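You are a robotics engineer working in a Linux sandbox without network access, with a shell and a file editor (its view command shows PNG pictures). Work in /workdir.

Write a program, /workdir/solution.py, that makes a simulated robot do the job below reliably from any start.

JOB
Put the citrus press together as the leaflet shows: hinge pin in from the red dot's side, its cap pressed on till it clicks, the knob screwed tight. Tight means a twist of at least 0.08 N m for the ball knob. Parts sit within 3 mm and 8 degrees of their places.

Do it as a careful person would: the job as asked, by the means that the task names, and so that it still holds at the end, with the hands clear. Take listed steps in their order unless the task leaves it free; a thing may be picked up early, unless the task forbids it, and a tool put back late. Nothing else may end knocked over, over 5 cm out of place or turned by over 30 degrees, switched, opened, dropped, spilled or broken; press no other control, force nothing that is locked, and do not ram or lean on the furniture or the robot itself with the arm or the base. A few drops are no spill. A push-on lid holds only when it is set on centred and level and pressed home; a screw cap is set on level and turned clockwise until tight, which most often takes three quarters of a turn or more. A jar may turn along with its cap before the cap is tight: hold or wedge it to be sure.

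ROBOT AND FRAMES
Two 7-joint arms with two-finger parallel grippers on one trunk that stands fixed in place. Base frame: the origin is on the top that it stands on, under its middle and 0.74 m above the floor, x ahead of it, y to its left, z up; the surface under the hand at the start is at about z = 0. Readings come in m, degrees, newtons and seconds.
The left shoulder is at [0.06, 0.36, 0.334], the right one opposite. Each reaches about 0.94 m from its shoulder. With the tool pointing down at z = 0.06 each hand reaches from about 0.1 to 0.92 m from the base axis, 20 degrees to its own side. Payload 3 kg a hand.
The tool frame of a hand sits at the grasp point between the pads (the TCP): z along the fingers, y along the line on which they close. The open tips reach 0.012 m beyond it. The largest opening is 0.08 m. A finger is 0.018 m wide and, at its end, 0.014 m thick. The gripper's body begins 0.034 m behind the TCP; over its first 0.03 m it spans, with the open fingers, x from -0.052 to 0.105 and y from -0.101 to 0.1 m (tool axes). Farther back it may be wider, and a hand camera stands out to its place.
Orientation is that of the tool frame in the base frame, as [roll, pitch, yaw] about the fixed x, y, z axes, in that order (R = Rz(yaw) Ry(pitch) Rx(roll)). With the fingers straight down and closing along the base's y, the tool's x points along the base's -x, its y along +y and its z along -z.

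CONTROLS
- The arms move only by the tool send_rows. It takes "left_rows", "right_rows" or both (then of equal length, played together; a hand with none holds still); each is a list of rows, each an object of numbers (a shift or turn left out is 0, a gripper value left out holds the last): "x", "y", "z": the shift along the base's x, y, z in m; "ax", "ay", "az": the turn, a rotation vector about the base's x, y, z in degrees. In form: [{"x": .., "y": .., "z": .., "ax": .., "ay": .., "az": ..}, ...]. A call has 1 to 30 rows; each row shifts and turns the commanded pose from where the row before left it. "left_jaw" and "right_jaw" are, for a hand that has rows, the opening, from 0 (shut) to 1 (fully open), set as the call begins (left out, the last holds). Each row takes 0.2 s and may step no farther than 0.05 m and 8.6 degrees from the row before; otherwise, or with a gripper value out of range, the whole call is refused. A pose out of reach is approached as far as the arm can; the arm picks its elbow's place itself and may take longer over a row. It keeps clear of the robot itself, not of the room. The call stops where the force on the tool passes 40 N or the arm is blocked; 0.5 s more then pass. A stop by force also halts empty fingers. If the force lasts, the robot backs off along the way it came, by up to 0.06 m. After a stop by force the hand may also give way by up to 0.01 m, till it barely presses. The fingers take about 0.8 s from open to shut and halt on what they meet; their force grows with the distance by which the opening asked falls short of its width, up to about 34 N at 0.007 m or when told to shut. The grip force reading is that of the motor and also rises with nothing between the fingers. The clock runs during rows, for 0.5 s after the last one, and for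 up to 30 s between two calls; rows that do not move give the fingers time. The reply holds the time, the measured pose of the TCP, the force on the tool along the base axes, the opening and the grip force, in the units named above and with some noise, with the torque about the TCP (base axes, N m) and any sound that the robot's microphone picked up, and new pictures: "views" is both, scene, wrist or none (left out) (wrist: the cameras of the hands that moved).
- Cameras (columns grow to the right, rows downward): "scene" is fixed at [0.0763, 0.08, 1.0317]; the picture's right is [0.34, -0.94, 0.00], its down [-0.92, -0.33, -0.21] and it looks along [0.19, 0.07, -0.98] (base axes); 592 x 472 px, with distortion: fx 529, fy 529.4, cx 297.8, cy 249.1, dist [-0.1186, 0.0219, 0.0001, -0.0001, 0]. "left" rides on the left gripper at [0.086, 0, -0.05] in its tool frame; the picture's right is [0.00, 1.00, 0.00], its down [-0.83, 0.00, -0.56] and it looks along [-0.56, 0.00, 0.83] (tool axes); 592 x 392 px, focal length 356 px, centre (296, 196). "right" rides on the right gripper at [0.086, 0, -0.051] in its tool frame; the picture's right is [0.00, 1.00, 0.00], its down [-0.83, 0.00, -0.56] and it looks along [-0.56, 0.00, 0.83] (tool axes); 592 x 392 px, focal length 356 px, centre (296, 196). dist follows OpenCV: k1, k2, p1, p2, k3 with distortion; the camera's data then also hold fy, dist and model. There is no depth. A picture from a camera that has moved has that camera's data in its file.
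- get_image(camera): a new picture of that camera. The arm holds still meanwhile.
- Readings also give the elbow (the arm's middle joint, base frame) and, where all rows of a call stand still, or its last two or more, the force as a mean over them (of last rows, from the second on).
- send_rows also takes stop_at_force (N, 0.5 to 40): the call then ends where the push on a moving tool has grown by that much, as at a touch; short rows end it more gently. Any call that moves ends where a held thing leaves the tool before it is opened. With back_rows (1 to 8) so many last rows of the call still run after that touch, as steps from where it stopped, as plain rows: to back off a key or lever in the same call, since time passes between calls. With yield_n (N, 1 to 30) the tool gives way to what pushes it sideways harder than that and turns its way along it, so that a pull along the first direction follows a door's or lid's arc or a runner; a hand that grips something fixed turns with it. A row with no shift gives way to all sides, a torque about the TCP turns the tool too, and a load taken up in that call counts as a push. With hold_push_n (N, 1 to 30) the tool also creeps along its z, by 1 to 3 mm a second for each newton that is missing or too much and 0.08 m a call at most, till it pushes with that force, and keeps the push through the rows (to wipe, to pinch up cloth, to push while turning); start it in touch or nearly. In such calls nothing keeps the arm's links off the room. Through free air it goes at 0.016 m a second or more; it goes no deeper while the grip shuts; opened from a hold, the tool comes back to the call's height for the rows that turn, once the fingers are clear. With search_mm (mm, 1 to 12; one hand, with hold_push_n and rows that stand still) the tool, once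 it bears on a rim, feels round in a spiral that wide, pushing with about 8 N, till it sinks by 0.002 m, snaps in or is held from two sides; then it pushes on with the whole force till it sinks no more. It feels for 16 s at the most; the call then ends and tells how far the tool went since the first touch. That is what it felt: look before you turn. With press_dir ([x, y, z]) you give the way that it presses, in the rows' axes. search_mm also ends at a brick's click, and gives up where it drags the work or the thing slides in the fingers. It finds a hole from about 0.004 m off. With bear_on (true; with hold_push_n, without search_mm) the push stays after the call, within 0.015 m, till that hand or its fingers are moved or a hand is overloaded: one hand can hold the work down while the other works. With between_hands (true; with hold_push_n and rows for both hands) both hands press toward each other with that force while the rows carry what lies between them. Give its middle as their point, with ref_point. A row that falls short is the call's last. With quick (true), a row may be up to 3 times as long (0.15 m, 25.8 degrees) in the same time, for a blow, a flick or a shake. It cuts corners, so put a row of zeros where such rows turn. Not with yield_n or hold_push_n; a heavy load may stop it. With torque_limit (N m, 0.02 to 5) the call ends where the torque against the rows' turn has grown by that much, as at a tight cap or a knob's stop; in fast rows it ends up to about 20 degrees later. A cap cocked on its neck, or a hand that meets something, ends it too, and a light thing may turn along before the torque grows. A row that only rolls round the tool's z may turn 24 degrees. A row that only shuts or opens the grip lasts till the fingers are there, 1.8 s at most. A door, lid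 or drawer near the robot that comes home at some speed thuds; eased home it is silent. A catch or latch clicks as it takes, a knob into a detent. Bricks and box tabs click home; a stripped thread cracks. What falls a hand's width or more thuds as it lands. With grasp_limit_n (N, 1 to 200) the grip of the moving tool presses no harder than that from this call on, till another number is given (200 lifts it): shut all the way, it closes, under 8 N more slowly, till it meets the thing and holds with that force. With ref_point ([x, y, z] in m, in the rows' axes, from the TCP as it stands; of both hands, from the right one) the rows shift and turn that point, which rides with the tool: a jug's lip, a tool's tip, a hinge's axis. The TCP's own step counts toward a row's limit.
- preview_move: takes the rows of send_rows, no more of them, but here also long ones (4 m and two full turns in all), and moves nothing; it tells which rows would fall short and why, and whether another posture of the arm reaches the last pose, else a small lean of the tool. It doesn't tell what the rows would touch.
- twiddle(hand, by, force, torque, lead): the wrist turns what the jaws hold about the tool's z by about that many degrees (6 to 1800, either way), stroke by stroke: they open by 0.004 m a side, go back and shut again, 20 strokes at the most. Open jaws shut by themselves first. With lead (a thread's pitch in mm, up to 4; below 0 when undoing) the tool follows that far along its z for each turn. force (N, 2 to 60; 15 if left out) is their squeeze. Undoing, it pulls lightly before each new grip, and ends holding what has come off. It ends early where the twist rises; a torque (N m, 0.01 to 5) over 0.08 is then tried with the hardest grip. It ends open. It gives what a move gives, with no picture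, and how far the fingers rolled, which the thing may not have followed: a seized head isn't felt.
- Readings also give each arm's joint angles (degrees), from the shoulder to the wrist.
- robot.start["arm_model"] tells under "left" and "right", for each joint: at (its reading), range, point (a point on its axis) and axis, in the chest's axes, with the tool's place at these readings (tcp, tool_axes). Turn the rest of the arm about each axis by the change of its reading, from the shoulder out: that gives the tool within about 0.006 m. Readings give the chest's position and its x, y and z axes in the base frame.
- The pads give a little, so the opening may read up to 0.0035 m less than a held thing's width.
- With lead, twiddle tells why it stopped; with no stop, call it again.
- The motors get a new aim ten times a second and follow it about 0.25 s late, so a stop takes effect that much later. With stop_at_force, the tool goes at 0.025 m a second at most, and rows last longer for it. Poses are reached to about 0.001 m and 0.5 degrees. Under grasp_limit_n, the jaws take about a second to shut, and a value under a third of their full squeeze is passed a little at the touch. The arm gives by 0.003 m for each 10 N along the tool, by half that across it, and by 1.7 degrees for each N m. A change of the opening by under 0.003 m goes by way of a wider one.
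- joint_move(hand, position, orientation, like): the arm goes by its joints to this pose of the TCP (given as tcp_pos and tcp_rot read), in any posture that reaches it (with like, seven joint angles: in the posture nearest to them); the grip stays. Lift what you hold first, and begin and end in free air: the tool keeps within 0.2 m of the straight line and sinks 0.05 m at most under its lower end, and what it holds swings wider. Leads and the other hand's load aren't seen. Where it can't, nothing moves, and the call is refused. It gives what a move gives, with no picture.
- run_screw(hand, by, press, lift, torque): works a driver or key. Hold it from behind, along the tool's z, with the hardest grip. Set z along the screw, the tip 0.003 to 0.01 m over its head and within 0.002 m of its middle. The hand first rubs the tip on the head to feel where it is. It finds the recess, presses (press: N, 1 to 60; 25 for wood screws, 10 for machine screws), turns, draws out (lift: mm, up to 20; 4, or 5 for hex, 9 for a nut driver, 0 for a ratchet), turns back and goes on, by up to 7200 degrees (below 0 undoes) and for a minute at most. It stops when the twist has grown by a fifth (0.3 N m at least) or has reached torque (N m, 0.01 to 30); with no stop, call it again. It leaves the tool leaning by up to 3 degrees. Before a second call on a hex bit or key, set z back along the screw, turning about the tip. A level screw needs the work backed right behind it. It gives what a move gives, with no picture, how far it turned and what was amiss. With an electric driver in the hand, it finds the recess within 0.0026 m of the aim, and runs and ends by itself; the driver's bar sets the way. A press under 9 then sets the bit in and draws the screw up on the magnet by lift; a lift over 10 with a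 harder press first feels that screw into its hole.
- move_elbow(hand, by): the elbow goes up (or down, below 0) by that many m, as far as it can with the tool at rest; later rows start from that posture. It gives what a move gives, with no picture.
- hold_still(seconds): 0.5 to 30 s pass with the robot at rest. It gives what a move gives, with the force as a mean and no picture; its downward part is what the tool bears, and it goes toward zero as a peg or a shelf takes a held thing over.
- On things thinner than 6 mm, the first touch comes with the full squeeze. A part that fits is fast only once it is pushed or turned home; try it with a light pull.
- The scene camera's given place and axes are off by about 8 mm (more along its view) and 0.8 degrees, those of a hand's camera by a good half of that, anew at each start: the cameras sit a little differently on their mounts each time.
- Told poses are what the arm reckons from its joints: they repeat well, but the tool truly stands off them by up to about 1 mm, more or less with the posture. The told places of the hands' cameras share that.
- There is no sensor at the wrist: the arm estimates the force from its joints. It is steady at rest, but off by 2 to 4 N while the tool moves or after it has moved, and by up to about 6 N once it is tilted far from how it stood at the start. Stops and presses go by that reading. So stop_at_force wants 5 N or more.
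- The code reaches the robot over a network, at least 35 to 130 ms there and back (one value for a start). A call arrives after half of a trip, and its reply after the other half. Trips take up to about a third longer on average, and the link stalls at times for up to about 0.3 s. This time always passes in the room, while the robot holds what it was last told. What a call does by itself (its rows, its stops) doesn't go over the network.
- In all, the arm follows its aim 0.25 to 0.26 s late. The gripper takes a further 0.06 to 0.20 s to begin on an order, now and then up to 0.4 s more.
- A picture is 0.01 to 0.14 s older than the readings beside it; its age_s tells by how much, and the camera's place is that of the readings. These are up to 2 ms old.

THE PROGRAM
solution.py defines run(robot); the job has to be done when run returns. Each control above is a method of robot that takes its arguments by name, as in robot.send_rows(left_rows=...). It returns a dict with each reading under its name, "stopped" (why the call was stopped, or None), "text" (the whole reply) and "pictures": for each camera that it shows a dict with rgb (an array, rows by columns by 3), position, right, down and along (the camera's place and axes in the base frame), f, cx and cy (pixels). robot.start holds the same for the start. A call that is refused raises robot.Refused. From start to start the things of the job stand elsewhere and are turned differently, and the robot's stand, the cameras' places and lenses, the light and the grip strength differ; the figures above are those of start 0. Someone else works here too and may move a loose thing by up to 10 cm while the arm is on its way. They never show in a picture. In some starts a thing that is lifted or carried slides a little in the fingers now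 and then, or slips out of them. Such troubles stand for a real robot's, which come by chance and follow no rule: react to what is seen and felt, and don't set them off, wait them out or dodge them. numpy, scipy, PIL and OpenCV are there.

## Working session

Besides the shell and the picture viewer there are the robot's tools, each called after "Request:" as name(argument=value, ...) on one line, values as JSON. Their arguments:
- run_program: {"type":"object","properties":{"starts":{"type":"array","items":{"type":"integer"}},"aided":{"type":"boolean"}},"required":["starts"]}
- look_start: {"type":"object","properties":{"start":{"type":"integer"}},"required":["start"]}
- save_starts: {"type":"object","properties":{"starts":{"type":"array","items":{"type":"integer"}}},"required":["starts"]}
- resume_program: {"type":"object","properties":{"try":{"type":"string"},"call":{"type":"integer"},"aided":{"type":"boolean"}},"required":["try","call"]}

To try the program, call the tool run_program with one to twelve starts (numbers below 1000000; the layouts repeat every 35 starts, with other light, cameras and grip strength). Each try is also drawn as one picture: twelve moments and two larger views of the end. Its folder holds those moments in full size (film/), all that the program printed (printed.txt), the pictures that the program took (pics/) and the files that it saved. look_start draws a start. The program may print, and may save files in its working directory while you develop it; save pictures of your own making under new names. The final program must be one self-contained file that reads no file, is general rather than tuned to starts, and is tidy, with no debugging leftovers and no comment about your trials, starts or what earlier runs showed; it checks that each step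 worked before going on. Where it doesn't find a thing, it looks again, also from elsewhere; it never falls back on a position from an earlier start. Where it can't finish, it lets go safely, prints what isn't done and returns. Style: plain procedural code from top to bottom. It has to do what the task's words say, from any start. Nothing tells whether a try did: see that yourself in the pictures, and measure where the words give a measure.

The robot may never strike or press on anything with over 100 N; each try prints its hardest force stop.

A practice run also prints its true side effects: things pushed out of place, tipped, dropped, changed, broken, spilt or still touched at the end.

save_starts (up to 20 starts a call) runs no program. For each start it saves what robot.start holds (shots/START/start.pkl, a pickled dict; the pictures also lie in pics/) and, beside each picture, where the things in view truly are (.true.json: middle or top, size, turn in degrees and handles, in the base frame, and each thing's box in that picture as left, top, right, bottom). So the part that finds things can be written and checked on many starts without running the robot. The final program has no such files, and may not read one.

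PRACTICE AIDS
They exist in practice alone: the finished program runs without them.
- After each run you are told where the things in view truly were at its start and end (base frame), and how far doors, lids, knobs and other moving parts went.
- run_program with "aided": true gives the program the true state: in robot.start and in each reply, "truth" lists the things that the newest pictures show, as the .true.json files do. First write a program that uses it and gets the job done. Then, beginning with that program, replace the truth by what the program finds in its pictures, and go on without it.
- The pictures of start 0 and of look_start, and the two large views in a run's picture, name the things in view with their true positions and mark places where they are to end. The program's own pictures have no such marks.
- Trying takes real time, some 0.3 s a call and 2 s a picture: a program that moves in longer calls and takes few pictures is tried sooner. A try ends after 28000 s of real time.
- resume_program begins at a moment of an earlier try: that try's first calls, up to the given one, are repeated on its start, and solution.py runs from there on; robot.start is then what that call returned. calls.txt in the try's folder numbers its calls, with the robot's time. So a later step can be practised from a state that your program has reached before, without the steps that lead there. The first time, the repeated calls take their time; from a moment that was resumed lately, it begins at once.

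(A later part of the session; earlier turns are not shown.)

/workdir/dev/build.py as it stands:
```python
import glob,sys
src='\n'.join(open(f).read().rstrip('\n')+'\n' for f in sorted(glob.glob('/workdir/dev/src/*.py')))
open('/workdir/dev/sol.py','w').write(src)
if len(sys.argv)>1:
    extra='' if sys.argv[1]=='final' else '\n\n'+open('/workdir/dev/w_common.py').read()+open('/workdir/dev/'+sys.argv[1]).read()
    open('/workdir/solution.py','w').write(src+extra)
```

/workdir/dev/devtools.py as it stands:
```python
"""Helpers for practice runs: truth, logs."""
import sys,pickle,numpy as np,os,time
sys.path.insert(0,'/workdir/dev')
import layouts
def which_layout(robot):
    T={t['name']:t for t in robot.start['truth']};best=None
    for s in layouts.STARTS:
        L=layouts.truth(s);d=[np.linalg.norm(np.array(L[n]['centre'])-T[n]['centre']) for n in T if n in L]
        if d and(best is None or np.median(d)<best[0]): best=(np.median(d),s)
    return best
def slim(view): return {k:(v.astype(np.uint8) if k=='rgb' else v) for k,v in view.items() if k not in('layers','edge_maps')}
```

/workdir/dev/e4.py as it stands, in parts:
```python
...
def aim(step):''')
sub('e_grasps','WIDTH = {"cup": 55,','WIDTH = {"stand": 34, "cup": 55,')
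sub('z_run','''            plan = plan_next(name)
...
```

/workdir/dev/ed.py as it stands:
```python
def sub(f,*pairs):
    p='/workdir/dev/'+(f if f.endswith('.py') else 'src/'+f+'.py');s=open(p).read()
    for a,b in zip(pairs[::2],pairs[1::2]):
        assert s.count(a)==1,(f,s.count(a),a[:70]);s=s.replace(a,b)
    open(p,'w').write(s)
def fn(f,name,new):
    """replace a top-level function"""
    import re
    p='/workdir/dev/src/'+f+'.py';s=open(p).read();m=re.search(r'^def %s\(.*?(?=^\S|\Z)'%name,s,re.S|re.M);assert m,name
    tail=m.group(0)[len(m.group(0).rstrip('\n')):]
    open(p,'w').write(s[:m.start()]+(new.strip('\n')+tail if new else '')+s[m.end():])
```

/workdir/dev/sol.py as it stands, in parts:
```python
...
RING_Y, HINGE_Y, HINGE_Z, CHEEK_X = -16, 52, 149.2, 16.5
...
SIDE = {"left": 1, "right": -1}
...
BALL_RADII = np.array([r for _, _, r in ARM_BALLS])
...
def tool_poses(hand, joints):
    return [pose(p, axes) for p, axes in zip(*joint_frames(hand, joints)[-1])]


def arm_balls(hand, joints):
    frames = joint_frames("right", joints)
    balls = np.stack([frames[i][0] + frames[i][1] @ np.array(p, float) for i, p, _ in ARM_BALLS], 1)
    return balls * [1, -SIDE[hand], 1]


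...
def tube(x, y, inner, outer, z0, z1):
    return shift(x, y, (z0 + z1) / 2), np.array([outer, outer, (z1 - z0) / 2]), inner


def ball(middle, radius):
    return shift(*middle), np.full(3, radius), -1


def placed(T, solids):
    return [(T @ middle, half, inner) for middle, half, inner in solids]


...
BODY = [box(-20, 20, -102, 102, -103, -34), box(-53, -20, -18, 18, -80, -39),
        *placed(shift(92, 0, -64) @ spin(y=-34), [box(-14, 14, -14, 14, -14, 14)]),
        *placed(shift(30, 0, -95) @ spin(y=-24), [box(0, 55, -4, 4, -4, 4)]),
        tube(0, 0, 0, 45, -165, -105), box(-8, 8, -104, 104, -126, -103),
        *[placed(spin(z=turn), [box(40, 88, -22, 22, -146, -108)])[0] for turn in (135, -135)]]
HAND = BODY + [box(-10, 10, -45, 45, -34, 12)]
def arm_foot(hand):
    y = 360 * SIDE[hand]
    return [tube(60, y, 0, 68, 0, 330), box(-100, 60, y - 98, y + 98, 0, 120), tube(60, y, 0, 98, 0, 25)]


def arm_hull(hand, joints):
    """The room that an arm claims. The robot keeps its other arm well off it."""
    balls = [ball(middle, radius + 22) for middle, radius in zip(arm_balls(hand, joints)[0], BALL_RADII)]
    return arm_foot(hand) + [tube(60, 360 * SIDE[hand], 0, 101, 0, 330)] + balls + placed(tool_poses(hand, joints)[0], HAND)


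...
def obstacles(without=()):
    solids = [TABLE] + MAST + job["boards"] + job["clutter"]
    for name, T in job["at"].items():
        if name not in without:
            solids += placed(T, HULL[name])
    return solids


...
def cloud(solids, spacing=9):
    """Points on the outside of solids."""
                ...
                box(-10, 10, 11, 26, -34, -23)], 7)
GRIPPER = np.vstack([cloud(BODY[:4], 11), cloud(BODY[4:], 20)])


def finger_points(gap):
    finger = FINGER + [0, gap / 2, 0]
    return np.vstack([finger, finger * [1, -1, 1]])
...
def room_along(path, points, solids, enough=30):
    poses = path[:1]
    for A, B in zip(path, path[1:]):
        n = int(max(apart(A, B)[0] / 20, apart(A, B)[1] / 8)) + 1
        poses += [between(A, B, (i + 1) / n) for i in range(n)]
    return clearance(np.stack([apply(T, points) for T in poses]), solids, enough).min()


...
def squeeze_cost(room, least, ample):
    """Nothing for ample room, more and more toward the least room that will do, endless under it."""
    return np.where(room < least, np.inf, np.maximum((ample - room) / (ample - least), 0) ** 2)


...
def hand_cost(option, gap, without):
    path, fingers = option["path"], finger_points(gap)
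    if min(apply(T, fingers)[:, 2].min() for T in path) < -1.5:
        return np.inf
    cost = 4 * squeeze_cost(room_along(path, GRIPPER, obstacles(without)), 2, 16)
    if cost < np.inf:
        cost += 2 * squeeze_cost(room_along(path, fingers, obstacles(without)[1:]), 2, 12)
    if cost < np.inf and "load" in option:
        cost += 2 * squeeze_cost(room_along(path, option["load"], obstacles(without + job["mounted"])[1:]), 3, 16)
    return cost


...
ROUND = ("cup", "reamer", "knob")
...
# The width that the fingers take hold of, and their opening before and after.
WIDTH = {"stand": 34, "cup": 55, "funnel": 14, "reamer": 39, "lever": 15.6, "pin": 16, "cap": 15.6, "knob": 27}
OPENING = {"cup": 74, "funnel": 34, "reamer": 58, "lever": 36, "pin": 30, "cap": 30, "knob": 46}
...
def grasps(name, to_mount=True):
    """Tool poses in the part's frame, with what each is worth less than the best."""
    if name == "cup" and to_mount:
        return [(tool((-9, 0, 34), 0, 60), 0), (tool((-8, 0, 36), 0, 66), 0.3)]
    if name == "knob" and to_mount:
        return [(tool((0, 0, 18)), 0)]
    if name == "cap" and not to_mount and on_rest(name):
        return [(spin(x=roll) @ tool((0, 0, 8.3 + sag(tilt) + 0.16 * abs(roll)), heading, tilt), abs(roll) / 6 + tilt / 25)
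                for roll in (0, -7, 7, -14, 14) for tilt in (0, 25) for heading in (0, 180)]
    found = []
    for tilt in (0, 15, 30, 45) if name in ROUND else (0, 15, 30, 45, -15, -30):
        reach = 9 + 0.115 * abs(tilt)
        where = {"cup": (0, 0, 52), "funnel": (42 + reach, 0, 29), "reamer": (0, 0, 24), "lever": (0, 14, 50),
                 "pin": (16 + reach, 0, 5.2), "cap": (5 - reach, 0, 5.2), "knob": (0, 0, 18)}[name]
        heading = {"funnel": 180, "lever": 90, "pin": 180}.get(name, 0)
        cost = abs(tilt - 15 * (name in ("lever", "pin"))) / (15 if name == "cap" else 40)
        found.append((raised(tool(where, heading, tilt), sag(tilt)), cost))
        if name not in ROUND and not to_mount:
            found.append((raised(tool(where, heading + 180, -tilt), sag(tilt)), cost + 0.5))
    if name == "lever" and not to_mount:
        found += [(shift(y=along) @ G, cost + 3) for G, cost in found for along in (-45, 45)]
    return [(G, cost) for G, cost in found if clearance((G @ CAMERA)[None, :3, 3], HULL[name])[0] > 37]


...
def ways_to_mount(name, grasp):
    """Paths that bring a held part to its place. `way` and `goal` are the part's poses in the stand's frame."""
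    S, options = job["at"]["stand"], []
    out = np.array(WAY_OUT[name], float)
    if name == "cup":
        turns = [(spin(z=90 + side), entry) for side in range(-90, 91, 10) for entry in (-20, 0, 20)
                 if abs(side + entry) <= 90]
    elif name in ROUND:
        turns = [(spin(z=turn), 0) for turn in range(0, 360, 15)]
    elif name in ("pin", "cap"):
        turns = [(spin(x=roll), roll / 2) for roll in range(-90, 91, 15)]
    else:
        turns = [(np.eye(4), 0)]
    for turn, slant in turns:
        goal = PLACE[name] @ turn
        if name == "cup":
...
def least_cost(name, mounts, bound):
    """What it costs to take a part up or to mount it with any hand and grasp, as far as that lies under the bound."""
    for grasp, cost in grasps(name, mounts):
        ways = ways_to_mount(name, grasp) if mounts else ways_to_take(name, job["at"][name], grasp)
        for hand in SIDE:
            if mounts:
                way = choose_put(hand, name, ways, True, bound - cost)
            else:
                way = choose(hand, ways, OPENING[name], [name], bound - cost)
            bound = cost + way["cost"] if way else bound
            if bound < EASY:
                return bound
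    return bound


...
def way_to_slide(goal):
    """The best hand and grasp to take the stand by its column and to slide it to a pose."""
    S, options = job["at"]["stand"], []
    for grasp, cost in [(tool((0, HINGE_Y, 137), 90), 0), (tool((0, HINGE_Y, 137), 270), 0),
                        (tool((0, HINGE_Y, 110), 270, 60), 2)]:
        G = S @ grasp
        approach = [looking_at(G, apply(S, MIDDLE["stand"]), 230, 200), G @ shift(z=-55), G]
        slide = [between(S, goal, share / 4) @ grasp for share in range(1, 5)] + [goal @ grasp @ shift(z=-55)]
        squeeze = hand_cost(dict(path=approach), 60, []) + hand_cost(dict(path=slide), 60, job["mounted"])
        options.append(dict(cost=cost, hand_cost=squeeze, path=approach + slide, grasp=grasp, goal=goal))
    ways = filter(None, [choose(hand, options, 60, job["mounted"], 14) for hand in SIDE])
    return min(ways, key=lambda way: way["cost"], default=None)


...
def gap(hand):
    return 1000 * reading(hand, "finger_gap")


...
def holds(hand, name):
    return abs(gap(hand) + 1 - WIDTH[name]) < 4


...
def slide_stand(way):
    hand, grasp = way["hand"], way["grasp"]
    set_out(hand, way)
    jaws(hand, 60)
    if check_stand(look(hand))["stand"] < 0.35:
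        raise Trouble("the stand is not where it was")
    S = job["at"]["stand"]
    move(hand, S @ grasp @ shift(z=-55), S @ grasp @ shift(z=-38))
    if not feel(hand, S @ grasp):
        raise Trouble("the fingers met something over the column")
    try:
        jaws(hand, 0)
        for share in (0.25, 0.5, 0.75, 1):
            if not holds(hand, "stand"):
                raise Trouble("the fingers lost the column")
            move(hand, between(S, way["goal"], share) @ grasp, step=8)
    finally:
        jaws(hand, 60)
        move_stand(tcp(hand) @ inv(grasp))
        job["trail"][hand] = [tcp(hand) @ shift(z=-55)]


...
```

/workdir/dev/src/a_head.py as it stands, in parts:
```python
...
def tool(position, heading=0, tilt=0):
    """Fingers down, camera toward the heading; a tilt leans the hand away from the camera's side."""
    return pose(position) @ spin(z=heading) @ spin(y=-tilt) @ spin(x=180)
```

```bash
cd /workdir/dev; python3 - <<'EOF'
from ed import *
fn('d_plan','arm_hull','''def arm_hull(hand, joints):
    balls = [ball(middle, radius + 22) for middle, radius in zip(arm_balls(hand, joints)[0], BALL_RADII)]
    return arm_foot(hand) + balls + placed(tool_poses(hand, joints)[0], HAND)
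''')
sub('d_plan','''GRIPPER = np.vstack([cloud(BODY[:4], 11), cloud(BODY[4:], 20)])
''','''GRIPPER = np.vstack([cloud(BODY[:4], 11), cloud(BODY[4:], 20)])
# The robot lets no row take the gripper's housing into the zones round the arms' feet.
HOUSING = cloud(BODY[:1], 25)
KEEP_OFF = [tube(60, 360 * side, 0, 104, 0, 330) for side in SIDE.values()]
''','''    cost = 4 * squeeze_cost(room_along(path, GRIPPER, obstacles(without)), 2, 16)
''','''    cost = 2 * squeeze_cost(room_along(path, HOUSING, KEEP_OFF), 5, 20)
    if cost < np.inf:
        cost += 4 * squeeze_cost(room_along(path, GRIPPER, obstacles(without)), 2, 16)
''')
sub('e_grasps','''    for grasp, cost in [(tool((0, HINGE_Y, 137), 90), 0), (tool((0, HINGE_Y, 137), 270), 0),
                        (tool((0, HINGE_Y, 110), 270, 60), 2)]:
        G = S @ grasp
''','''    for height, heading, tilt, cost in [(137, 90, 0, 0), (137, 270, 0, 0), (134, 0, 0, 1), (134, 180, 0, 1),
                                        (110, 270, 60, 2)]:
        grasp = tool((0, HINGE_Y, height), heading, tilt)
        G = S @ grasp
''','WIDTH = {"stand": 34, "cup": 55,','WIDTH = {"cup": 55,',
'''    for grasp, cost in grasps(name, mounts):
        ways =''','''    for grasp, cost in grasps(name, mounts):
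        ways =''','''    for tilt in (0, 15, 30, 45) if name in ROUND else (0, 15, 30, 45, -15, -30):''','''    for tilt in (0, 15, 30, 45) if name in ROUND else (0, 15, 30, 45, -15, -30):''',
'''    if name == "lever" and not to_mount:
''','''    if name == "cup":
        found += grasps(name)
    if name == "lever" and not to_mount:
''')
sub('j_steps','if not holds(hand, "stand"):','if gap(hand) < 20:')
EOF
python3 build.py; (timeout 1500 python3 fake.py 7 5 2 3 6 8 10 11 15 16 17 18 19 > o1.txt 2>&1 &  timeout 1500 python3 fake.py 20 21 22 23 24 25 26 27 28 29 30 31 32 33 > o2.txt 2>&1; wait); cat o1.txt o2.txt
```

```text
 7 CUP:r45/7 cup:l60/7 fun:r0/7 rea:l0/1 lev:r15/4 pin:l0/3 CAP:l0/4 cap:l15/4 kno:r0/4 hops 148 jump 34s
 5 SLIDEr0[30, -90, 60] CUP:r30/7 cup:l60/7 fun:l30/2 rea:r0/1 lev:r30/2 SLIDEr0[120, 90, -60] pin:r15/5 CAP:l0/7 cap:r30/7 kno:l0/1 hops 193 jump 47s
 2 SLIDEl0[0, 120, 30] cup:l60/6 fun:l30/4 rea:l0/3 lev:l0/7 SLIDEl0[-30, 0, -90] pin:r15/6 CAP:r0/7 cap:l15/7 KNO:l45/5 kno:l0/5 hops 167 jump 73s
 3 CUP:l45/5 cup:l60/5 fun:l15/6 rea:r0/1 LEV:l30/1 lev:r15/1 pin:l45/7 CAP:r0/6 cap:r30/6 kno:l0/1 hops 158 jump 33s
 6 CUP:r30/6 cup:l60/6 FUN:l0/6 fun:r0/6 rea:r0/1 lev:r0/2 pin:l0/3 CAP:l0/5 cap:l15/5 kno:r0/4 hops 148 27s
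 8 CUP:r45/6 cup:l60/6 fun:r0/3 rea:r0/1 LEV:r15/2 lev:r15/2 pin:l0/3 CAP:l0/5 cap:l15/5 kno:r0/1 hops 139 jump 24s
10 cup:l60/9 fun:r0/6 rea:r0/1 lev:r0/3 SLIDEr0[0, 0, -60] pin:l0/3 CAP:l0/4 cap:l15/4 kno:r0/1 hops 136 jump 23s
11 CUP:r45/5 cup:l60/5 fun:r15/6 rea:r30/1 lev:r0/2 pin:r15/6 CAP:l0/5 cap:r30/5 kno:l0/1 hops 146 27s
15 SLIDEr0[-90, 0, 0] CUP:r15/6 cup:l60/6 fun:l0/3 rea:l15/1 LEV:r15/1 lev:l15/1 pin:r15/4 CAP:l0/5 cap:r15/5 kno:r0/1 hops 159 jump 38s
16 CUP:l30/6 cup:l60/6 fun:r0/4 rea:r0/0 lev:r15/2 pin:l0/3 CAP:l0/5 cap:l15/5 kno:r0/7 hops 157 jump 27s
17 cup:l60/5 fun:r15/3 rea:l0/1 lev:r0/2 pin:l0/3 CAP:l0/5 cap:l15/5 kno:r0/1 hops 132 jump 20s
18 CUP:r15/7 cup:l60/7 fun:r0/4 rea:l0/0 lev:r15/2 pin:l0/3 CAP:l0/5 cap:l0/5 kno:r0/1 hops 144 jump 43s
19 CUP:r30/5 cup:l60/5 SLIDEl0[-30, -60, -30] fun:l30/6 rea:r0/2 lev:l30/5 SLIDEr0[0, 30, -90] pin:r0/5 CAP:r25/6 cap:l15/6 kno:l0/4 hops 167 jump 49s
20 cup:l60/7 fun:l0/7 rea:r0/1 LEV:l30/1 lev:r15/1 pin:l0/3 CAP:l0/5 cap:l15/5 kno:r0/1 hops 146 jump 33s
21 cup:l60/5 fun:l0/6 rea:l0/1 lev:r0/3 SLIDEr0[-60, 0, 60] pin:r-15/4 CAP:l0/3 cap:r15/3 kno:r0/3 hops 141 jump 31s
22 cup:l60/6 fun:l30/5 rea:r15/2 lev:l30/5 pin:l0/3 CAP:r0/5 cap:l15/5 kno:r0/6 hops 138 jump 16s
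23 CUP:l0/6 cup:r60/6 fun:l15/3 rea:l15/2 lev:r0/3 pin:r0/4 CAP:l0/9 cap:r15/9 KNO:r30/2 kno:r0/2 hops 180 jump 60s
24 cup:l60/5 fun:l15/2 rea:r0/1 lev:l45/9 SLIDEr0[-90, 150, 90] pin:r0/4 CAP:l0/5 cap:r15/5 kno:r0/2 hops 146 jump 39s
25 cup:l60/5 fun:l0/5 rea:l0/1 lev:r15/2 pin:r0/3 CAP:l25/4 cap:l0/4 KNO:r30/2 kno:r0/2 hops 149 18s
26 cup:l60/7 fun:l0/7 rea:r0/1 lev:r30/2 pin:l0/3 CAP:r25/4 cap:l15/4 KNO:r45/1 kno:r0/1 hops 166 jump 24s
27 cup:l60/5 fun:l45/4 rea:l45/6 LEV:l0/5 lev:l30/5 SLIDEr0[-60, -180, 90] pin:l15/4 SLIDEl60[0, -60, 0] CAP:l25/7 cap:l-15/7 kno:r0/1 hops 155 jump 29s
28 cup:l60/5 fun:l0/3 rea:l0/1 lev:r15/2 SLIDEr0[-60, 0, -60] pin:l0/3 CAP:r0/5 cap:l15/5 kno:r0/1 hops 138 jump 21s
29 cup:l60/6 fun:l15/4 rea:r0/1 lev:r0/3 pin:r0/3 CAP:l24/5 cap:r30/5 kno:l0/1 hops 121 jump 31s
30 SLIDEr0[0, -30, -90] cup:l60/5 fun:l15/3 rea:l0/0 lev:r0/3 SLIDEl0[0, -60, -90] pin:l30/5 CAP:r25/4 cap:l15/4 kno:r0/2 hops 142 jump 27s
31 cup:l60/6 fun:r0/3 rea:l0/1 LEV:r15/1 lev:r15/1 pin:l0/3 CAP:l0/4 cap:l15/4 kno:r0/1 hops 144 jump 21s
32 SLIDEr0[-30, 0, -90] cup:l60/6 SLIDEr0[0, 0, -90] fun:r0/3 rea:r0/1 [the hands find no room to mount the lever.] [the hands find no room to mount the lever.] hops 76 32s
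33 cup:l60/7 fun:l15/7 SLIDEl0[30, -120, -90] rea:l45/5 lev:l0/2 pin:r15/4 SLIDEl60[-30, 150, 30] CAP:r0/5 cap:l15/5 kno:l0/3 hops 137 jump 42s
```

```bash
cd /workdir/dev; ls; wc -l src/*; cat w_full.py; cat w_common.py
```

```text
X1.pkl
X2.pkl
__pycache__
base.py
build.py
bundle.py
devtools.py
e1.py
e2.py
e3.py
e4.py
ed.py
explore.py
fake.py
fit0.py
fit1.py
kin.py
layouts.py
lg.py
m1.png
m2.png
montage.py
o1.txt
o2.txt
offline.py
refine.py
shapes.py
showfit.py
sol.py
src
st_2_0.pkl
st_32_0.pkl
st_5_0.pkl
st_7_0.pkl
t_all.py
t_arm.py
t_cal.py
t_cap.py
t_col.py
t_crop.py
t_cup.py
t_cup2.py
t_det.py
t_det2.py
t_fing.py
t_hand.py
t_kin.py
t_lay.py
t_lug.py
t_map.py
t_names.py
t_near.py
t_reach.py
t_ref1.py
t_ref2.py
t_route.py
t_self.py
t_self2.py
t_self3.py
t_self4.py
t_self5.py
t_st.py
t_sv.py
t_sv2.py
t_takes.py
t_why.py
vis.py
w_cap.py
w_cap2.py
w_cap3.py
w_cap4.py
w_cap5.py
w_cap6.py
w_common.py
w_drag.py
w_full.py
w_knob.py
w_pin.py
w_probe.py
w_self.py
w_steps.py
w_survey.py
   70 src/a_head.py
  114 src/b_shapes.py
   87 src/c_kin.py
  241 src/d_plan.py
  312 src/e_grasps.py
  165 src/f_move.py
  189 src/g_fit.py
  110 src/h_see.py
  307 src/i_find.py
  251 src/j_steps.py
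   79 src/z_run.py
 1925 total
_run=run
def _wrap(fname,show):
    f=globals()[fname]
    def g(*a,**k):
        t0=time.process_time();r=f(*a,**k);txt=show(a,r)
        if txt: note('  >>',fname,txt,'cpu %.0f'%(time.process_time()-t0))
        return r
    globals()[fname]=g
def _pt(p): return p and '%s %s mounts=%s cost=%s tilt=%s'%(p['name'],p['hand'],p['mounts'],r1(p.get('cost',0)),offline.tilt_of(p['grasp']) if 'grasp' in p else '-')
def _xy(T): return T is not None and r1([*T[:3,3],yaw_of(T)],0)
_wrap('plan_next',lambda a,r:_pt(r));_wrap('plan_put',lambda a,r:_pt(r))
_wrap('recognise',lambda a,r:r[0] and '%s %.2f %s'%(a[1],r[0],_xy(r[1])))
_wrap('find_table',lambda a,r:str(r1(r,0)));_wrap('find_leaflets',lambda a,r:str([_xy(T) for T in r]))
_wrap('find_clutter',lambda a,r:str([(round(T[0,3]),round(T[1,3]),*r1(2*h,0)) for T,h,_ in r]))
_wrap('shows_in_place',lambda a,r:'%s %s %s'%(a[1],r,r1(difference(PLACE[a[1]],inv(job['at']['stand'])@job['at'][a[1]]))))
_wrap('press_together',lambda a,r:'%s %s'%(r,job['heard']));_wrap('squeeze_cap_home',lambda a,r:str(r))
_polish=polish
def polish(*a):
    global fit
    f,fit=fit,_fit
    try: return _polish(*a)
    finally: fit=f
VIEWS=[]
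_look_down=look_down
def look_down(*a):
    r=_look_down(*a);VIEWS.extend((job['calls'],devtools.slim(v)) for v in r);return r
_advance=advance
def advance(name):
    pickle.dump({k:v for k,v in job.items() if k not in('robot','read')},open('cp_%d.pkl'%job['calls'],'wb'));note('== advance',name,'checkpoint',job['calls'])
    open('log.txt','w').write('\n'.join(LOG)+'\n')
    return _advance(name)
_print=print
def print(*a):
    note('PRINT',*a);t=' '.join(map(str,a)).replace('Trying again, since the ','~').replace('mounting the ','')
    if t!=job.get('said'): _print('#%d'%job.get('calls',0),t[:110])
    job['said']=t
def run(robot):
    guarded(robot,_run);pickle.dump(VIEWS,open('views.pkl','wb'))
import sys; sys.path.insert(0,'/workdir/dev')
import devtools,offline,pickle,time,traceback
LOG=[];FITS=[]
def note(*a):
    LOG.append(' '.join(str(x) for x in a))
def r1(v,n=1): return np.round(np.array(v,float),n).tolist()
_call=call
def call(control,**a):
    hand=a.get('hand') or ('left' if 'left_rows' in a else 'right');both='left_rows' in a and 'right_rows' in a
    short={k:(v if 'rows' not in k else '%d rows sum %s'%(len(v),r1(np.array([list(r.values()) for r in v]).sum(0)*[1e3,1e3,1e3,1,1,1]))) for k,v in a.items() if k not in('hand','orientation','position')}
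    if 'like' in short: short['like']=r1(short['like'],0)
    who='/'.join(f.name for f in traceback.extract_stack()[-5:-1] if f.name not in('send','run','<module>'))
    try: r=_call(control,**a)
    except Trouble as e:
        note('REFUSED',who,hand,short,'from',r1(reading(hand,'joint angles'),0));raise
    job['calls']=job.get('calls',0)+1
    extra=[l for l in r['text'].split('\n') if any(w in l.lower() for w in('sound','heard','click','thud','crack','stopp','short','felt','twid','roll','stroke'))]
    note('#%d %.0fs'%(job['calls'],r['t']),who,hand[0],short,'->',r1(tcp(hand)[:3,3]),'gap',r1(gap(hand)),'F',r1(reading(hand,'ft_force')),*(['J',r1(reading(hand,'joint angles'),0)] if control=='joint_move' else []),*(['R',r1(tcp('right')[:3,3]),r1(reading('right','ft_force'))] if both else []),r['stopped'] or '',*extra)
    return r
_new_view=new_view
def new_view(hand,reply):
    v=_new_view(hand,reply);v['file']='v_%d.png'%job.get('calls',0);cv2.imwrite(v['file'],v['rgb'][:,:,::-1].astype(np.uint8));return v
def slim(v): return {k:x for k,x in v.items() if k not in('layers','edge_maps','colours','rgb')}
devtools.slim=slim
_fit=fit
def fit(views,names,spread,reach=4,state=None):
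    widths=reach;r=_fit(views,names,spread,widths,state)
    note('   FIT%d'%len(FITS),traceback.extract_stack()[-2].name,{k:r1(v,2) for k,v in r[0].items() if not k.startswith('slack ') and abs(v).max()>.005},{k:round(float(v),2) for k,v in r[1].items()})
    FITS.append(([slim(v) for v in views],names,spread,widths,state,r));return r
def use_truth(robot):
    d,s=devtools.which_layout(robot);offline.setup(s)
    job['at']=dict(offline.job['at']);job['clutter']=offline.job['clutter'];job['table']=offline.job['table'];return s
def checkpoint(tag):
    pickle.dump({k:v for k,v in job.items() if k not in('robot','read')},open('cp_%s.pkl'%tag,'wb'));print('checkpoint',tag,'call',job.get('calls'))
def restore(robot,path):
    job.clear();job.update(pickle.load(open(path,'rb')),robot=robot,read=robot.start)
    for k,v in dict(shunned={h:[] for h in SIDE},holder=None,heard='',trail={h:[] for h in SIDE}).items(): job.setdefault(k,v)
    if 'sent' not in job: job['sent']={h:tcp(h) for h in SIDE}
def guarded(robot,body):
    t0=time.time()
    try: body(robot)
    except Exception as e:
        tb=traceback.extract_tb(e.__traceback__);print('FAILED',repr(e),' < '.join('%s:%d'%(f.name,f.lineno) for f in tb[::-1][:7]))
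    open('log.txt','w').write('\n'.join(LOG)+'\n');pickle.dump(FITS,open('fits.pkl','wb'));print('real %.0f s, cpu %.0f s'%(time.time()-t0,time.process_time()))
```

```bash
cd /workdir/dev; cat src/a_head.py src/b_shapes.py src/c_kin.py
```

```text
"""Puts the citrus press together: cup, funnel, reamer, lever, hinge pin, pin cap, ball knob.

Lengths are in mm and angles in degrees; a pose is a 4 x 4 matrix. The stand's frame has x toward
the red dot, y toward the column and z up.
"""
import cv2
import numpy as np
from scipy.spatial.transform import Rotation

job = {}


class Trouble(Exception):
    """A step did not go as it should."""


# ---------------------------------------------------------------- poses

def pose(position=(0, 0, 0), axes=np.eye(3)):
    T = np.eye(4)
    T[:3, :3], T[:3, 3] = axes, position
    return T


def shift(x=0, y=0, z=0):
    return pose((x, y, z))


def spin(x=0, y=0, z=0):
    return pose(axes=Rotation.from_rotvec([x, y, z], degrees=True).as_matrix())


def flat(x, y, yaw=0, z=0):
    return shift(x, y, z) @ spin(z=yaw)


def inv(T):
    return pose(-T[:3, 3] @ T[:3, :3], T[:3, :3].T)


def apply(T, points):
    return np.asarray(points, float) @ T[:3, :3].T + T[:3, 3]


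def yaw_of(T):
    return np.degrees(np.arctan2(T[1, 0], T[0, 0]))


def upright(T):
    return flat(T[0, 3], T[1, 3], yaw_of(T))


def difference(A, B):
    """Shift and rotation vector, in the outer frame, that lead from A to B."""
    return B[:3, 3] - A[:3, 3], Rotation.from_matrix(B[:3, :3] @ A[:3, :3].T).as_rotvec(degrees=True)


def apart(A, B):
    return [np.linalg.norm(v) for v in difference(A, B)]


def between(A, B, share):
    step, turn = difference(A, B)
    return pose(A[:3, 3] + share * step, spin(*share * turn)[:3, :3] @ A[:3, :3])


def tool(position, heading=0, tilt=0):
    """Fingers down, camera toward the heading; a tilt leans the hand away from the camera's side."""
    return pose(position) @ spin(z=heading) @ spin(y=-tilt) @ spin(x=180)


# ---------------------------------------------------------------- shapes of the parts, for the cameras

ALONG_X = (2, 0, 1)
ALONG_Y = (1, 2, 0)


def skin(rings):
    rings = np.array(rings, float)
    m, n = rings.shape[:2]
    a, b = [g.ravel() for g in np.meshgrid(np.arange(m - 1) * n, np.arange(n), indexing="ij")]
    c = (b + 1) % n
    faces = [np.column_stack([a + b, a + c, a + n + c]), np.column_stack([a + b, a + n + c, a + n + b])]
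    return rings.reshape(-1, 3), np.vstack(faces)


def lathe(profile, sides=48, at=(0, 0, 0), axes=(0, 1, 2)):
    t = np.arange(sides) * 2 * np.pi / sides
    circle = np.column_stack([np.cos(t), np.sin(t)])
    points, faces = skin([level(circle * max(r, 0.01), z) for r, z in profile])
    return points[:, axes] + at, faces


def disc(radius, at, axes=(0, 1, 2)):
    return lathe([(0, -0.02), (radius, 0), (0, 0.02)], 24, at, axes)


def level(polygon, z):
    return np.column_stack([polygon, np.full(len(polygon), z)])


def prism(polygon, low, high, axes=(0, 1, 2)):
    polygon = np.array(polygon, float)
    core = polygon * 0.001 + polygon.mean(0) * 0.999
    points, faces = skin([level(core, low), level(polygon, low), level(polygon, high), level(core, high)])
    return points[:, axes], faces


def block(x0, x1, y0, y1, z0, z1):
    return prism([(x0, y0), (x1, y0), (x1, y1), (x0, y1)], z0, z1)


def rounded(x0, x1, y0, y1, radii):
    corners = []
    for i, (x, y, sx, sy) in enumerate([(x1, y1, 1, 1), (x0, y1, -1, 1), (x0, y0, -1, -1), (x1, y0, 1, -1)]):
        r = radii[i]
        t = (i + np.linspace(0, 1, 5 if r else 1)) * np.pi / 2
        corners.append(np.column_stack([x + r * (np.cos(t) - sx), y + r * (np.sin(t) - sy)]))
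    return np.vstack(corners)


def mesh(*pieces):
    """Joins pieces, and lists the edges that can show in a picture with the two faces at each."""
    points = np.vstack([p for p, _ in pieces])
    firsts = np.cumsum([0] + [len(p) for p, _ in pieces])
    faces = np.vstack([f + first for (_, f), first in zip(pieces, firsts)])
    normals = np.cross(points[faces[:, 1]] - points[faces[:, 0]], points[faces[:, 2]] - points[faces[:, 0]])
    normals /= np.linalg.norm(normals, axis=1, keepdims=True) + 1e-30
    edges = np.sort(np.vstack([faces[:, [0, 1]], faces[:, [1, 2]], faces[:, [2, 0]]]), 1)
    order = np.lexsort(edges.T)
    edges, owner = edges[order], order % len(faces)
    k = np.flatnonzero((edges[1:] == edges[:-1]).all(1))
    edges, sides = edges[k], np.column_stack([owner[k], owner[k + 1]])
    bend = (normals[sides[:, 0]] * normals[sides[:, 1]]).sum(1)
    keep = (bend < 0.9999) & (np.linalg.norm(points[edges[:, 0]] - points[edges[:, 1]], axis=1) > 0.2)
    return dict(points=points, faces=faces, normals=normals, edges=edges[keep], sides=sides[keep],
                crease=bend[keep] < 0.8)


RING_Y, HINGE_Y, HINGE_Z, CHEEK_X = -16, 52, 149.2, 16.5
EYE_Y, EYE_Z, DOME_Y, STUD_Y = 88.1, 42.9, 20.4, -82.9
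CHEEK = rounded(40, 64, 138, 160.2, [8.5, 4.3, 0, 0])
BALL = [(13.6 * np.cos(t), 15.9 + 13.6 * np.sin(t)) for t in np.radians(np.linspace(-34, 90, 11))]
PAD = rounded(-5.2, 12.2, -8.7, 8.7, [4.3, 0, 0, 4.3])
MESH = {
    "stand": mesh(prism(rounded(-54.9, 54.9, -75.9, 75.9, [27.8] * 4), 3.4, 9.7),
                  prism(rounded(-16.4, 16.4, 40.1, 64, [1.8] * 4), 12, 140.5),
                  prism(CHEEK, 8.55, CHEEK_X, ALONG_X), prism(CHEEK, -CHEEK_X, -8.55, ALONG_X),
                  lathe([(32.2, 92.2), (40, 92.2), (40, 99.5), (33.2, 99.5), (32.2, 98.5), (32.2, 92.21)],
                        at=(0, RING_Y, 0)),
                  block(-11.8, 11.8, 23, 41, 89.1, 98.7),
                  *[disc(r, (x, HINGE_Y, HINGE_Z), ALONG_X) for r, x in [(4.2, 16.53), (4.2, -8.52), (3.3, -16.53)]],
                  disc(5.4, (36, 52, 12.2)), disc(5.5, (16.8, 52, 128.5), ALONG_X)),
    "cup": mesh(lathe([(0, 0), (25.8, 0), (28, 61.8), (25, 61.8), (22.9, 3.9), (0, 3.9)])),
    "funnel": mesh(lathe([(12.8, 0), (14, 0), (31.8, 9.8), (31.8, 18), (38, 18), (38, 32), (35.2, 32), (35.2, 21),
                          (29, 21), (29, 12.2), (12.81, 0.5), (12.8, 0.01)]),
                   block(37.5, 63.8, -6.9, 6.9, 22, 30.8)),
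    "reamer": mesh(lathe([(0, 0), (34.6, 0), (34.6, 2.8), (20, 2.8), (20, 10), (18.8, 17), (15.1, 24), (9.2, 30),
                          (3.7, 34), (0, 36)])),
    "lever": mesh(block(-7.75, 7.75, -94, 83.4, 36.8, 49),
                  lathe([(0, -7.95), (7, -7.95), (7, 7.95), (0, 7.95)], 24, (0, EYE_Y, EYE_Z), ALONG_X),
                  lathe([(0, 0), (29, 0), (29, 14), (27.5, 21), (22.4, 28), (16, 35), (13, 37)], at=(0, DOME_Y, 0)),
                  lathe([(2.7, 49), (2.7, 62), (0, 62)], 16, (0, STUD_Y, 0))),
    "pin": mesh(lathe([(0, -26.9), (1.8, -26.9), (3, -25.2), (3, 15), (7.85, 15), (7.85, 25.4), (7.65, 26.2),
                       (7.05, 26.8), (6.25, 27), (0, 27)], 32, axes=ALONG_X)),
    "cap": mesh(lathe([(0, -6.9), (6.1, -6.9), (7, -6.66), (7.66, -6), (7.9, -5.1), (7.9, 7), (4.15, 7), (3.1, 6),
                       (3.1, -2), (0, -2)], 32, axes=ALONG_X)),
    "knob": mesh(lathe([(0, 0), (9.3, 0), (9.3, 5.8)] + BALL, 32)),
    "rest": mesh(block(-55, 55, -25, 25, 0, 8)),
    "pad": mesh(prism(PAD, 0, 9.4, ALONG_Y)),
    "finger": mesh(block(-10, 10, -0.5, 15.5, -6.5, 12.5),
                   prism([(-0.5, -6.5), (9, -24), (28, -24), (15.5, -2)], -10.5, 10.5, ALONG_X),
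                   block(-11.5, 11.5, 9, 28, -40, -24)),
}
PLACE = {
    "cup": flat(0, RING_Y, 0, 12.1),
    "funnel": flat(0, RING_Y, 180, 81.8),
    "reamer": flat(0, RING_Y, 0, 102.8),
    "lever": shift(0, HINGE_Y - EYE_Y, HINGE_Z - EYE_Z),
    "pin": shift(CHEEK_X - 15, HINGE_Y, HINGE_Z),
    "cap": shift(-CHEEK_X - 7.3, HINGE_Y, HINGE_Z),
    "knob": shift(0, HINGE_Y - EYE_Y + STUD_Y, HINGE_Z + 6),
}


# ---------------------------------------------------------------- the arms

SIDE = {"left": 1, "right": -1}
OTHER = {"left": "right", "right": "left"}
LINKS = [(0, 333, 0), (0, 0, -90), (0, 316, 90), (82.5, 0, 90), (-82.5, 384, -90), (0, 0, 90), (88, 0, 90)]
WRIST_TO_TCP = 207
# The joints' ranges, less what would stretch the arm out or turn its shoulder over.
LOW = np.array([-130, -70, -135, 36, -164, -33, -209.0])
HIGH = np.array([130, 99, 135, 174, 164, 179, 119.0])
# How much a turn of each joint moves the hand, against one of the shoulder.
SWEEP = np.array([1, 1, 1, 1, 0.6, 0.6, 0.3])
PARK = {"left": np.array([-78, -5, 0, 108, 0, 77, 0.0]), "right": np.array([-35, -22, 0, 122, 0, 80, 0.0])}
# Balls that cover the right arm, whose mirror image the left one is: joint frame, middle in that frame, radius.
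ARM_BALLS = [(0, (0, -30, -85), 62), (1, (0, 0, 62), 68), (1, (0, 0, -62), 68), (1, (0, -85, 30), 62),
             (2, (0, 0, -210), 62), (2, (0, 0, -140), 60), (2, (0, 0, -70), 62), (3, (0, 0, 55), 62),
             (3, (0, 0, -55), 62), (3, (-60, 70, 0), 58), (4, (0, 0, -270), 60), (4, (0, 10, -210), 58),
             (4, (0, 70, -140), 42), (4, (0, 85, -70), 42), (4, (0, 75, 0), 52), (5, (0, 0, 0), 56),
             (5, (45, 0, 0), 48), (6, (0, 0, -35), 50), (6, (0, 0, 20), 48)]
UPPER, LOWER = slice(0, 7), slice(12, None)
BALL_RADII = np.array([r for _, _, r in ARM_BALLS])


def turns(axis, angles):
    """Rotation matrices about the axis with that number; the angles are in radians."""
    i, j = (axis + 1) % 3, (axis + 2) % 3
    M = np.zeros(np.shape(angles) + (3, 3))
    M[..., axis, axis] = 1
    M[..., i, i] = M[..., j, j] = np.cos(angles)
    M[..., j, i] = np.sin(angles)
    M[..., i, j] = -M[..., j, i]
    return M


def joint_frames(hand, joints):
    """Origins and axes of the seven joints and of the tool, for each row of joint readings."""
    joints, s = np.atleast_2d(joints), -SIDE[hand]
    q = np.radians(joints * [s, 1, s, -1, s, -1, s] + [0, 0, 0, 0, 0, 180, 180])
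    axes, origin, frames = np.tile(np.eye(3), (len(q), 1, 1)), np.array([60, -360 * s, 1.0]), []
    for i, (a, d, twist) in enumerate(LINKS):
        origin = origin + a * axes[:, :, 0]
        axes = axes @ turns(0, np.radians(twist))
        origin = origin + d * axes[:, :, 2]
        axes = axes @ turns(2, q[:, i])
        frames.append((origin, axes))
    return frames + [(origin + WRIST_TO_TCP * axes[:, :, 2], axes)]


def tool_poses(hand, joints):
    return [pose(p, axes) for p, axes in zip(*joint_frames(hand, joints)[-1])]


def arm_balls(hand, joints):
    frames = joint_frames("right", joints)
    balls = np.stack([frames[i][0] + frames[i][1] @ np.array(p, float) for i, p, _ in ARM_BALLS], 1)
    return balls * [1, -SIDE[hand], 1]


def postures(hand, T):
    """All joint readings that reach a tool pose, with the last joint in steps of 3 degrees."""
    s, last = -SIDE[hand], np.arange(-207, 118, 3.0)
    R6 = T[:3, :3] @ turns(2, -np.radians(s * last + 180)) @ turns(0, -np.pi / 2)
    reach = np.array([60, -360 * s, 334]) - (T[:3, 3] - WRIST_TO_TCP * T[:3, 2] - 88 * R6[:, :, 0])
    upper, lower = np.hypot(82.5, 316), np.hypot(82.5, 384)
    bend = ((reach ** 2).sum(1) - upper ** 2 - lower ** 2) / (2 * upper * lower)
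    q4 = -np.arccos(np.clip(bend, -1, 1)) - np.arctan2(82.5, 316) - np.arctan2(82.5, 384)
    v4 = np.array([82.5, -384, 0]) + turns(2, -q4) @ np.array([-82.5, -316, 0])
    v6 = np.einsum("nji,nj->ni", R6, reach)
    swing = v4[:, 1] / np.hypot(v6[:, 0], v6[:, 1])
    possible, found = (abs(bend) < 1) & (abs(swing) < 1), []
    for wrist in (1, -1):
        q6 = np.arctan2(v6[:, 0], v6[:, 1]) + wrist * np.arccos(np.clip(swing, -1, 1))
        w = np.einsum("nij,nj->ni", turns(2, q6), v6)
        q5 = np.arctan2(v4[:, 0], v4[:, 2]) - np.arctan2(w[:, 0], w[:, 2])
        R3 = R6 @ turns(2, -q6) @ turns(1, -q5) @ turns(2, -q4) @ turns(0, -np.pi / 2)
        for e in (1, -1):
            q1, q3 = np.arctan2(e * R3[:, 1, 2], e * R3[:, 0, 2]), np.arctan2(e * R3[:, 2, 1], -e * R3[:, 2, 0])
            q2 = e * np.arccos(np.clip(R3[:, 2, 2], -1, 1))
            joints = (np.degrees(np.column_stack([s * q1, q2, s * q3, -q4, s * q5, np.pi - q6])) + 180) % 360 - 180
            joints = np.column_stack([joints, last])
            found.append(joints[possible & (joint_margin(joints) > 2)])
    return np.vstack(found)


def joint_margin(joints):
    return np.minimum(joints - LOW, HIGH - joints).min(-1)
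```

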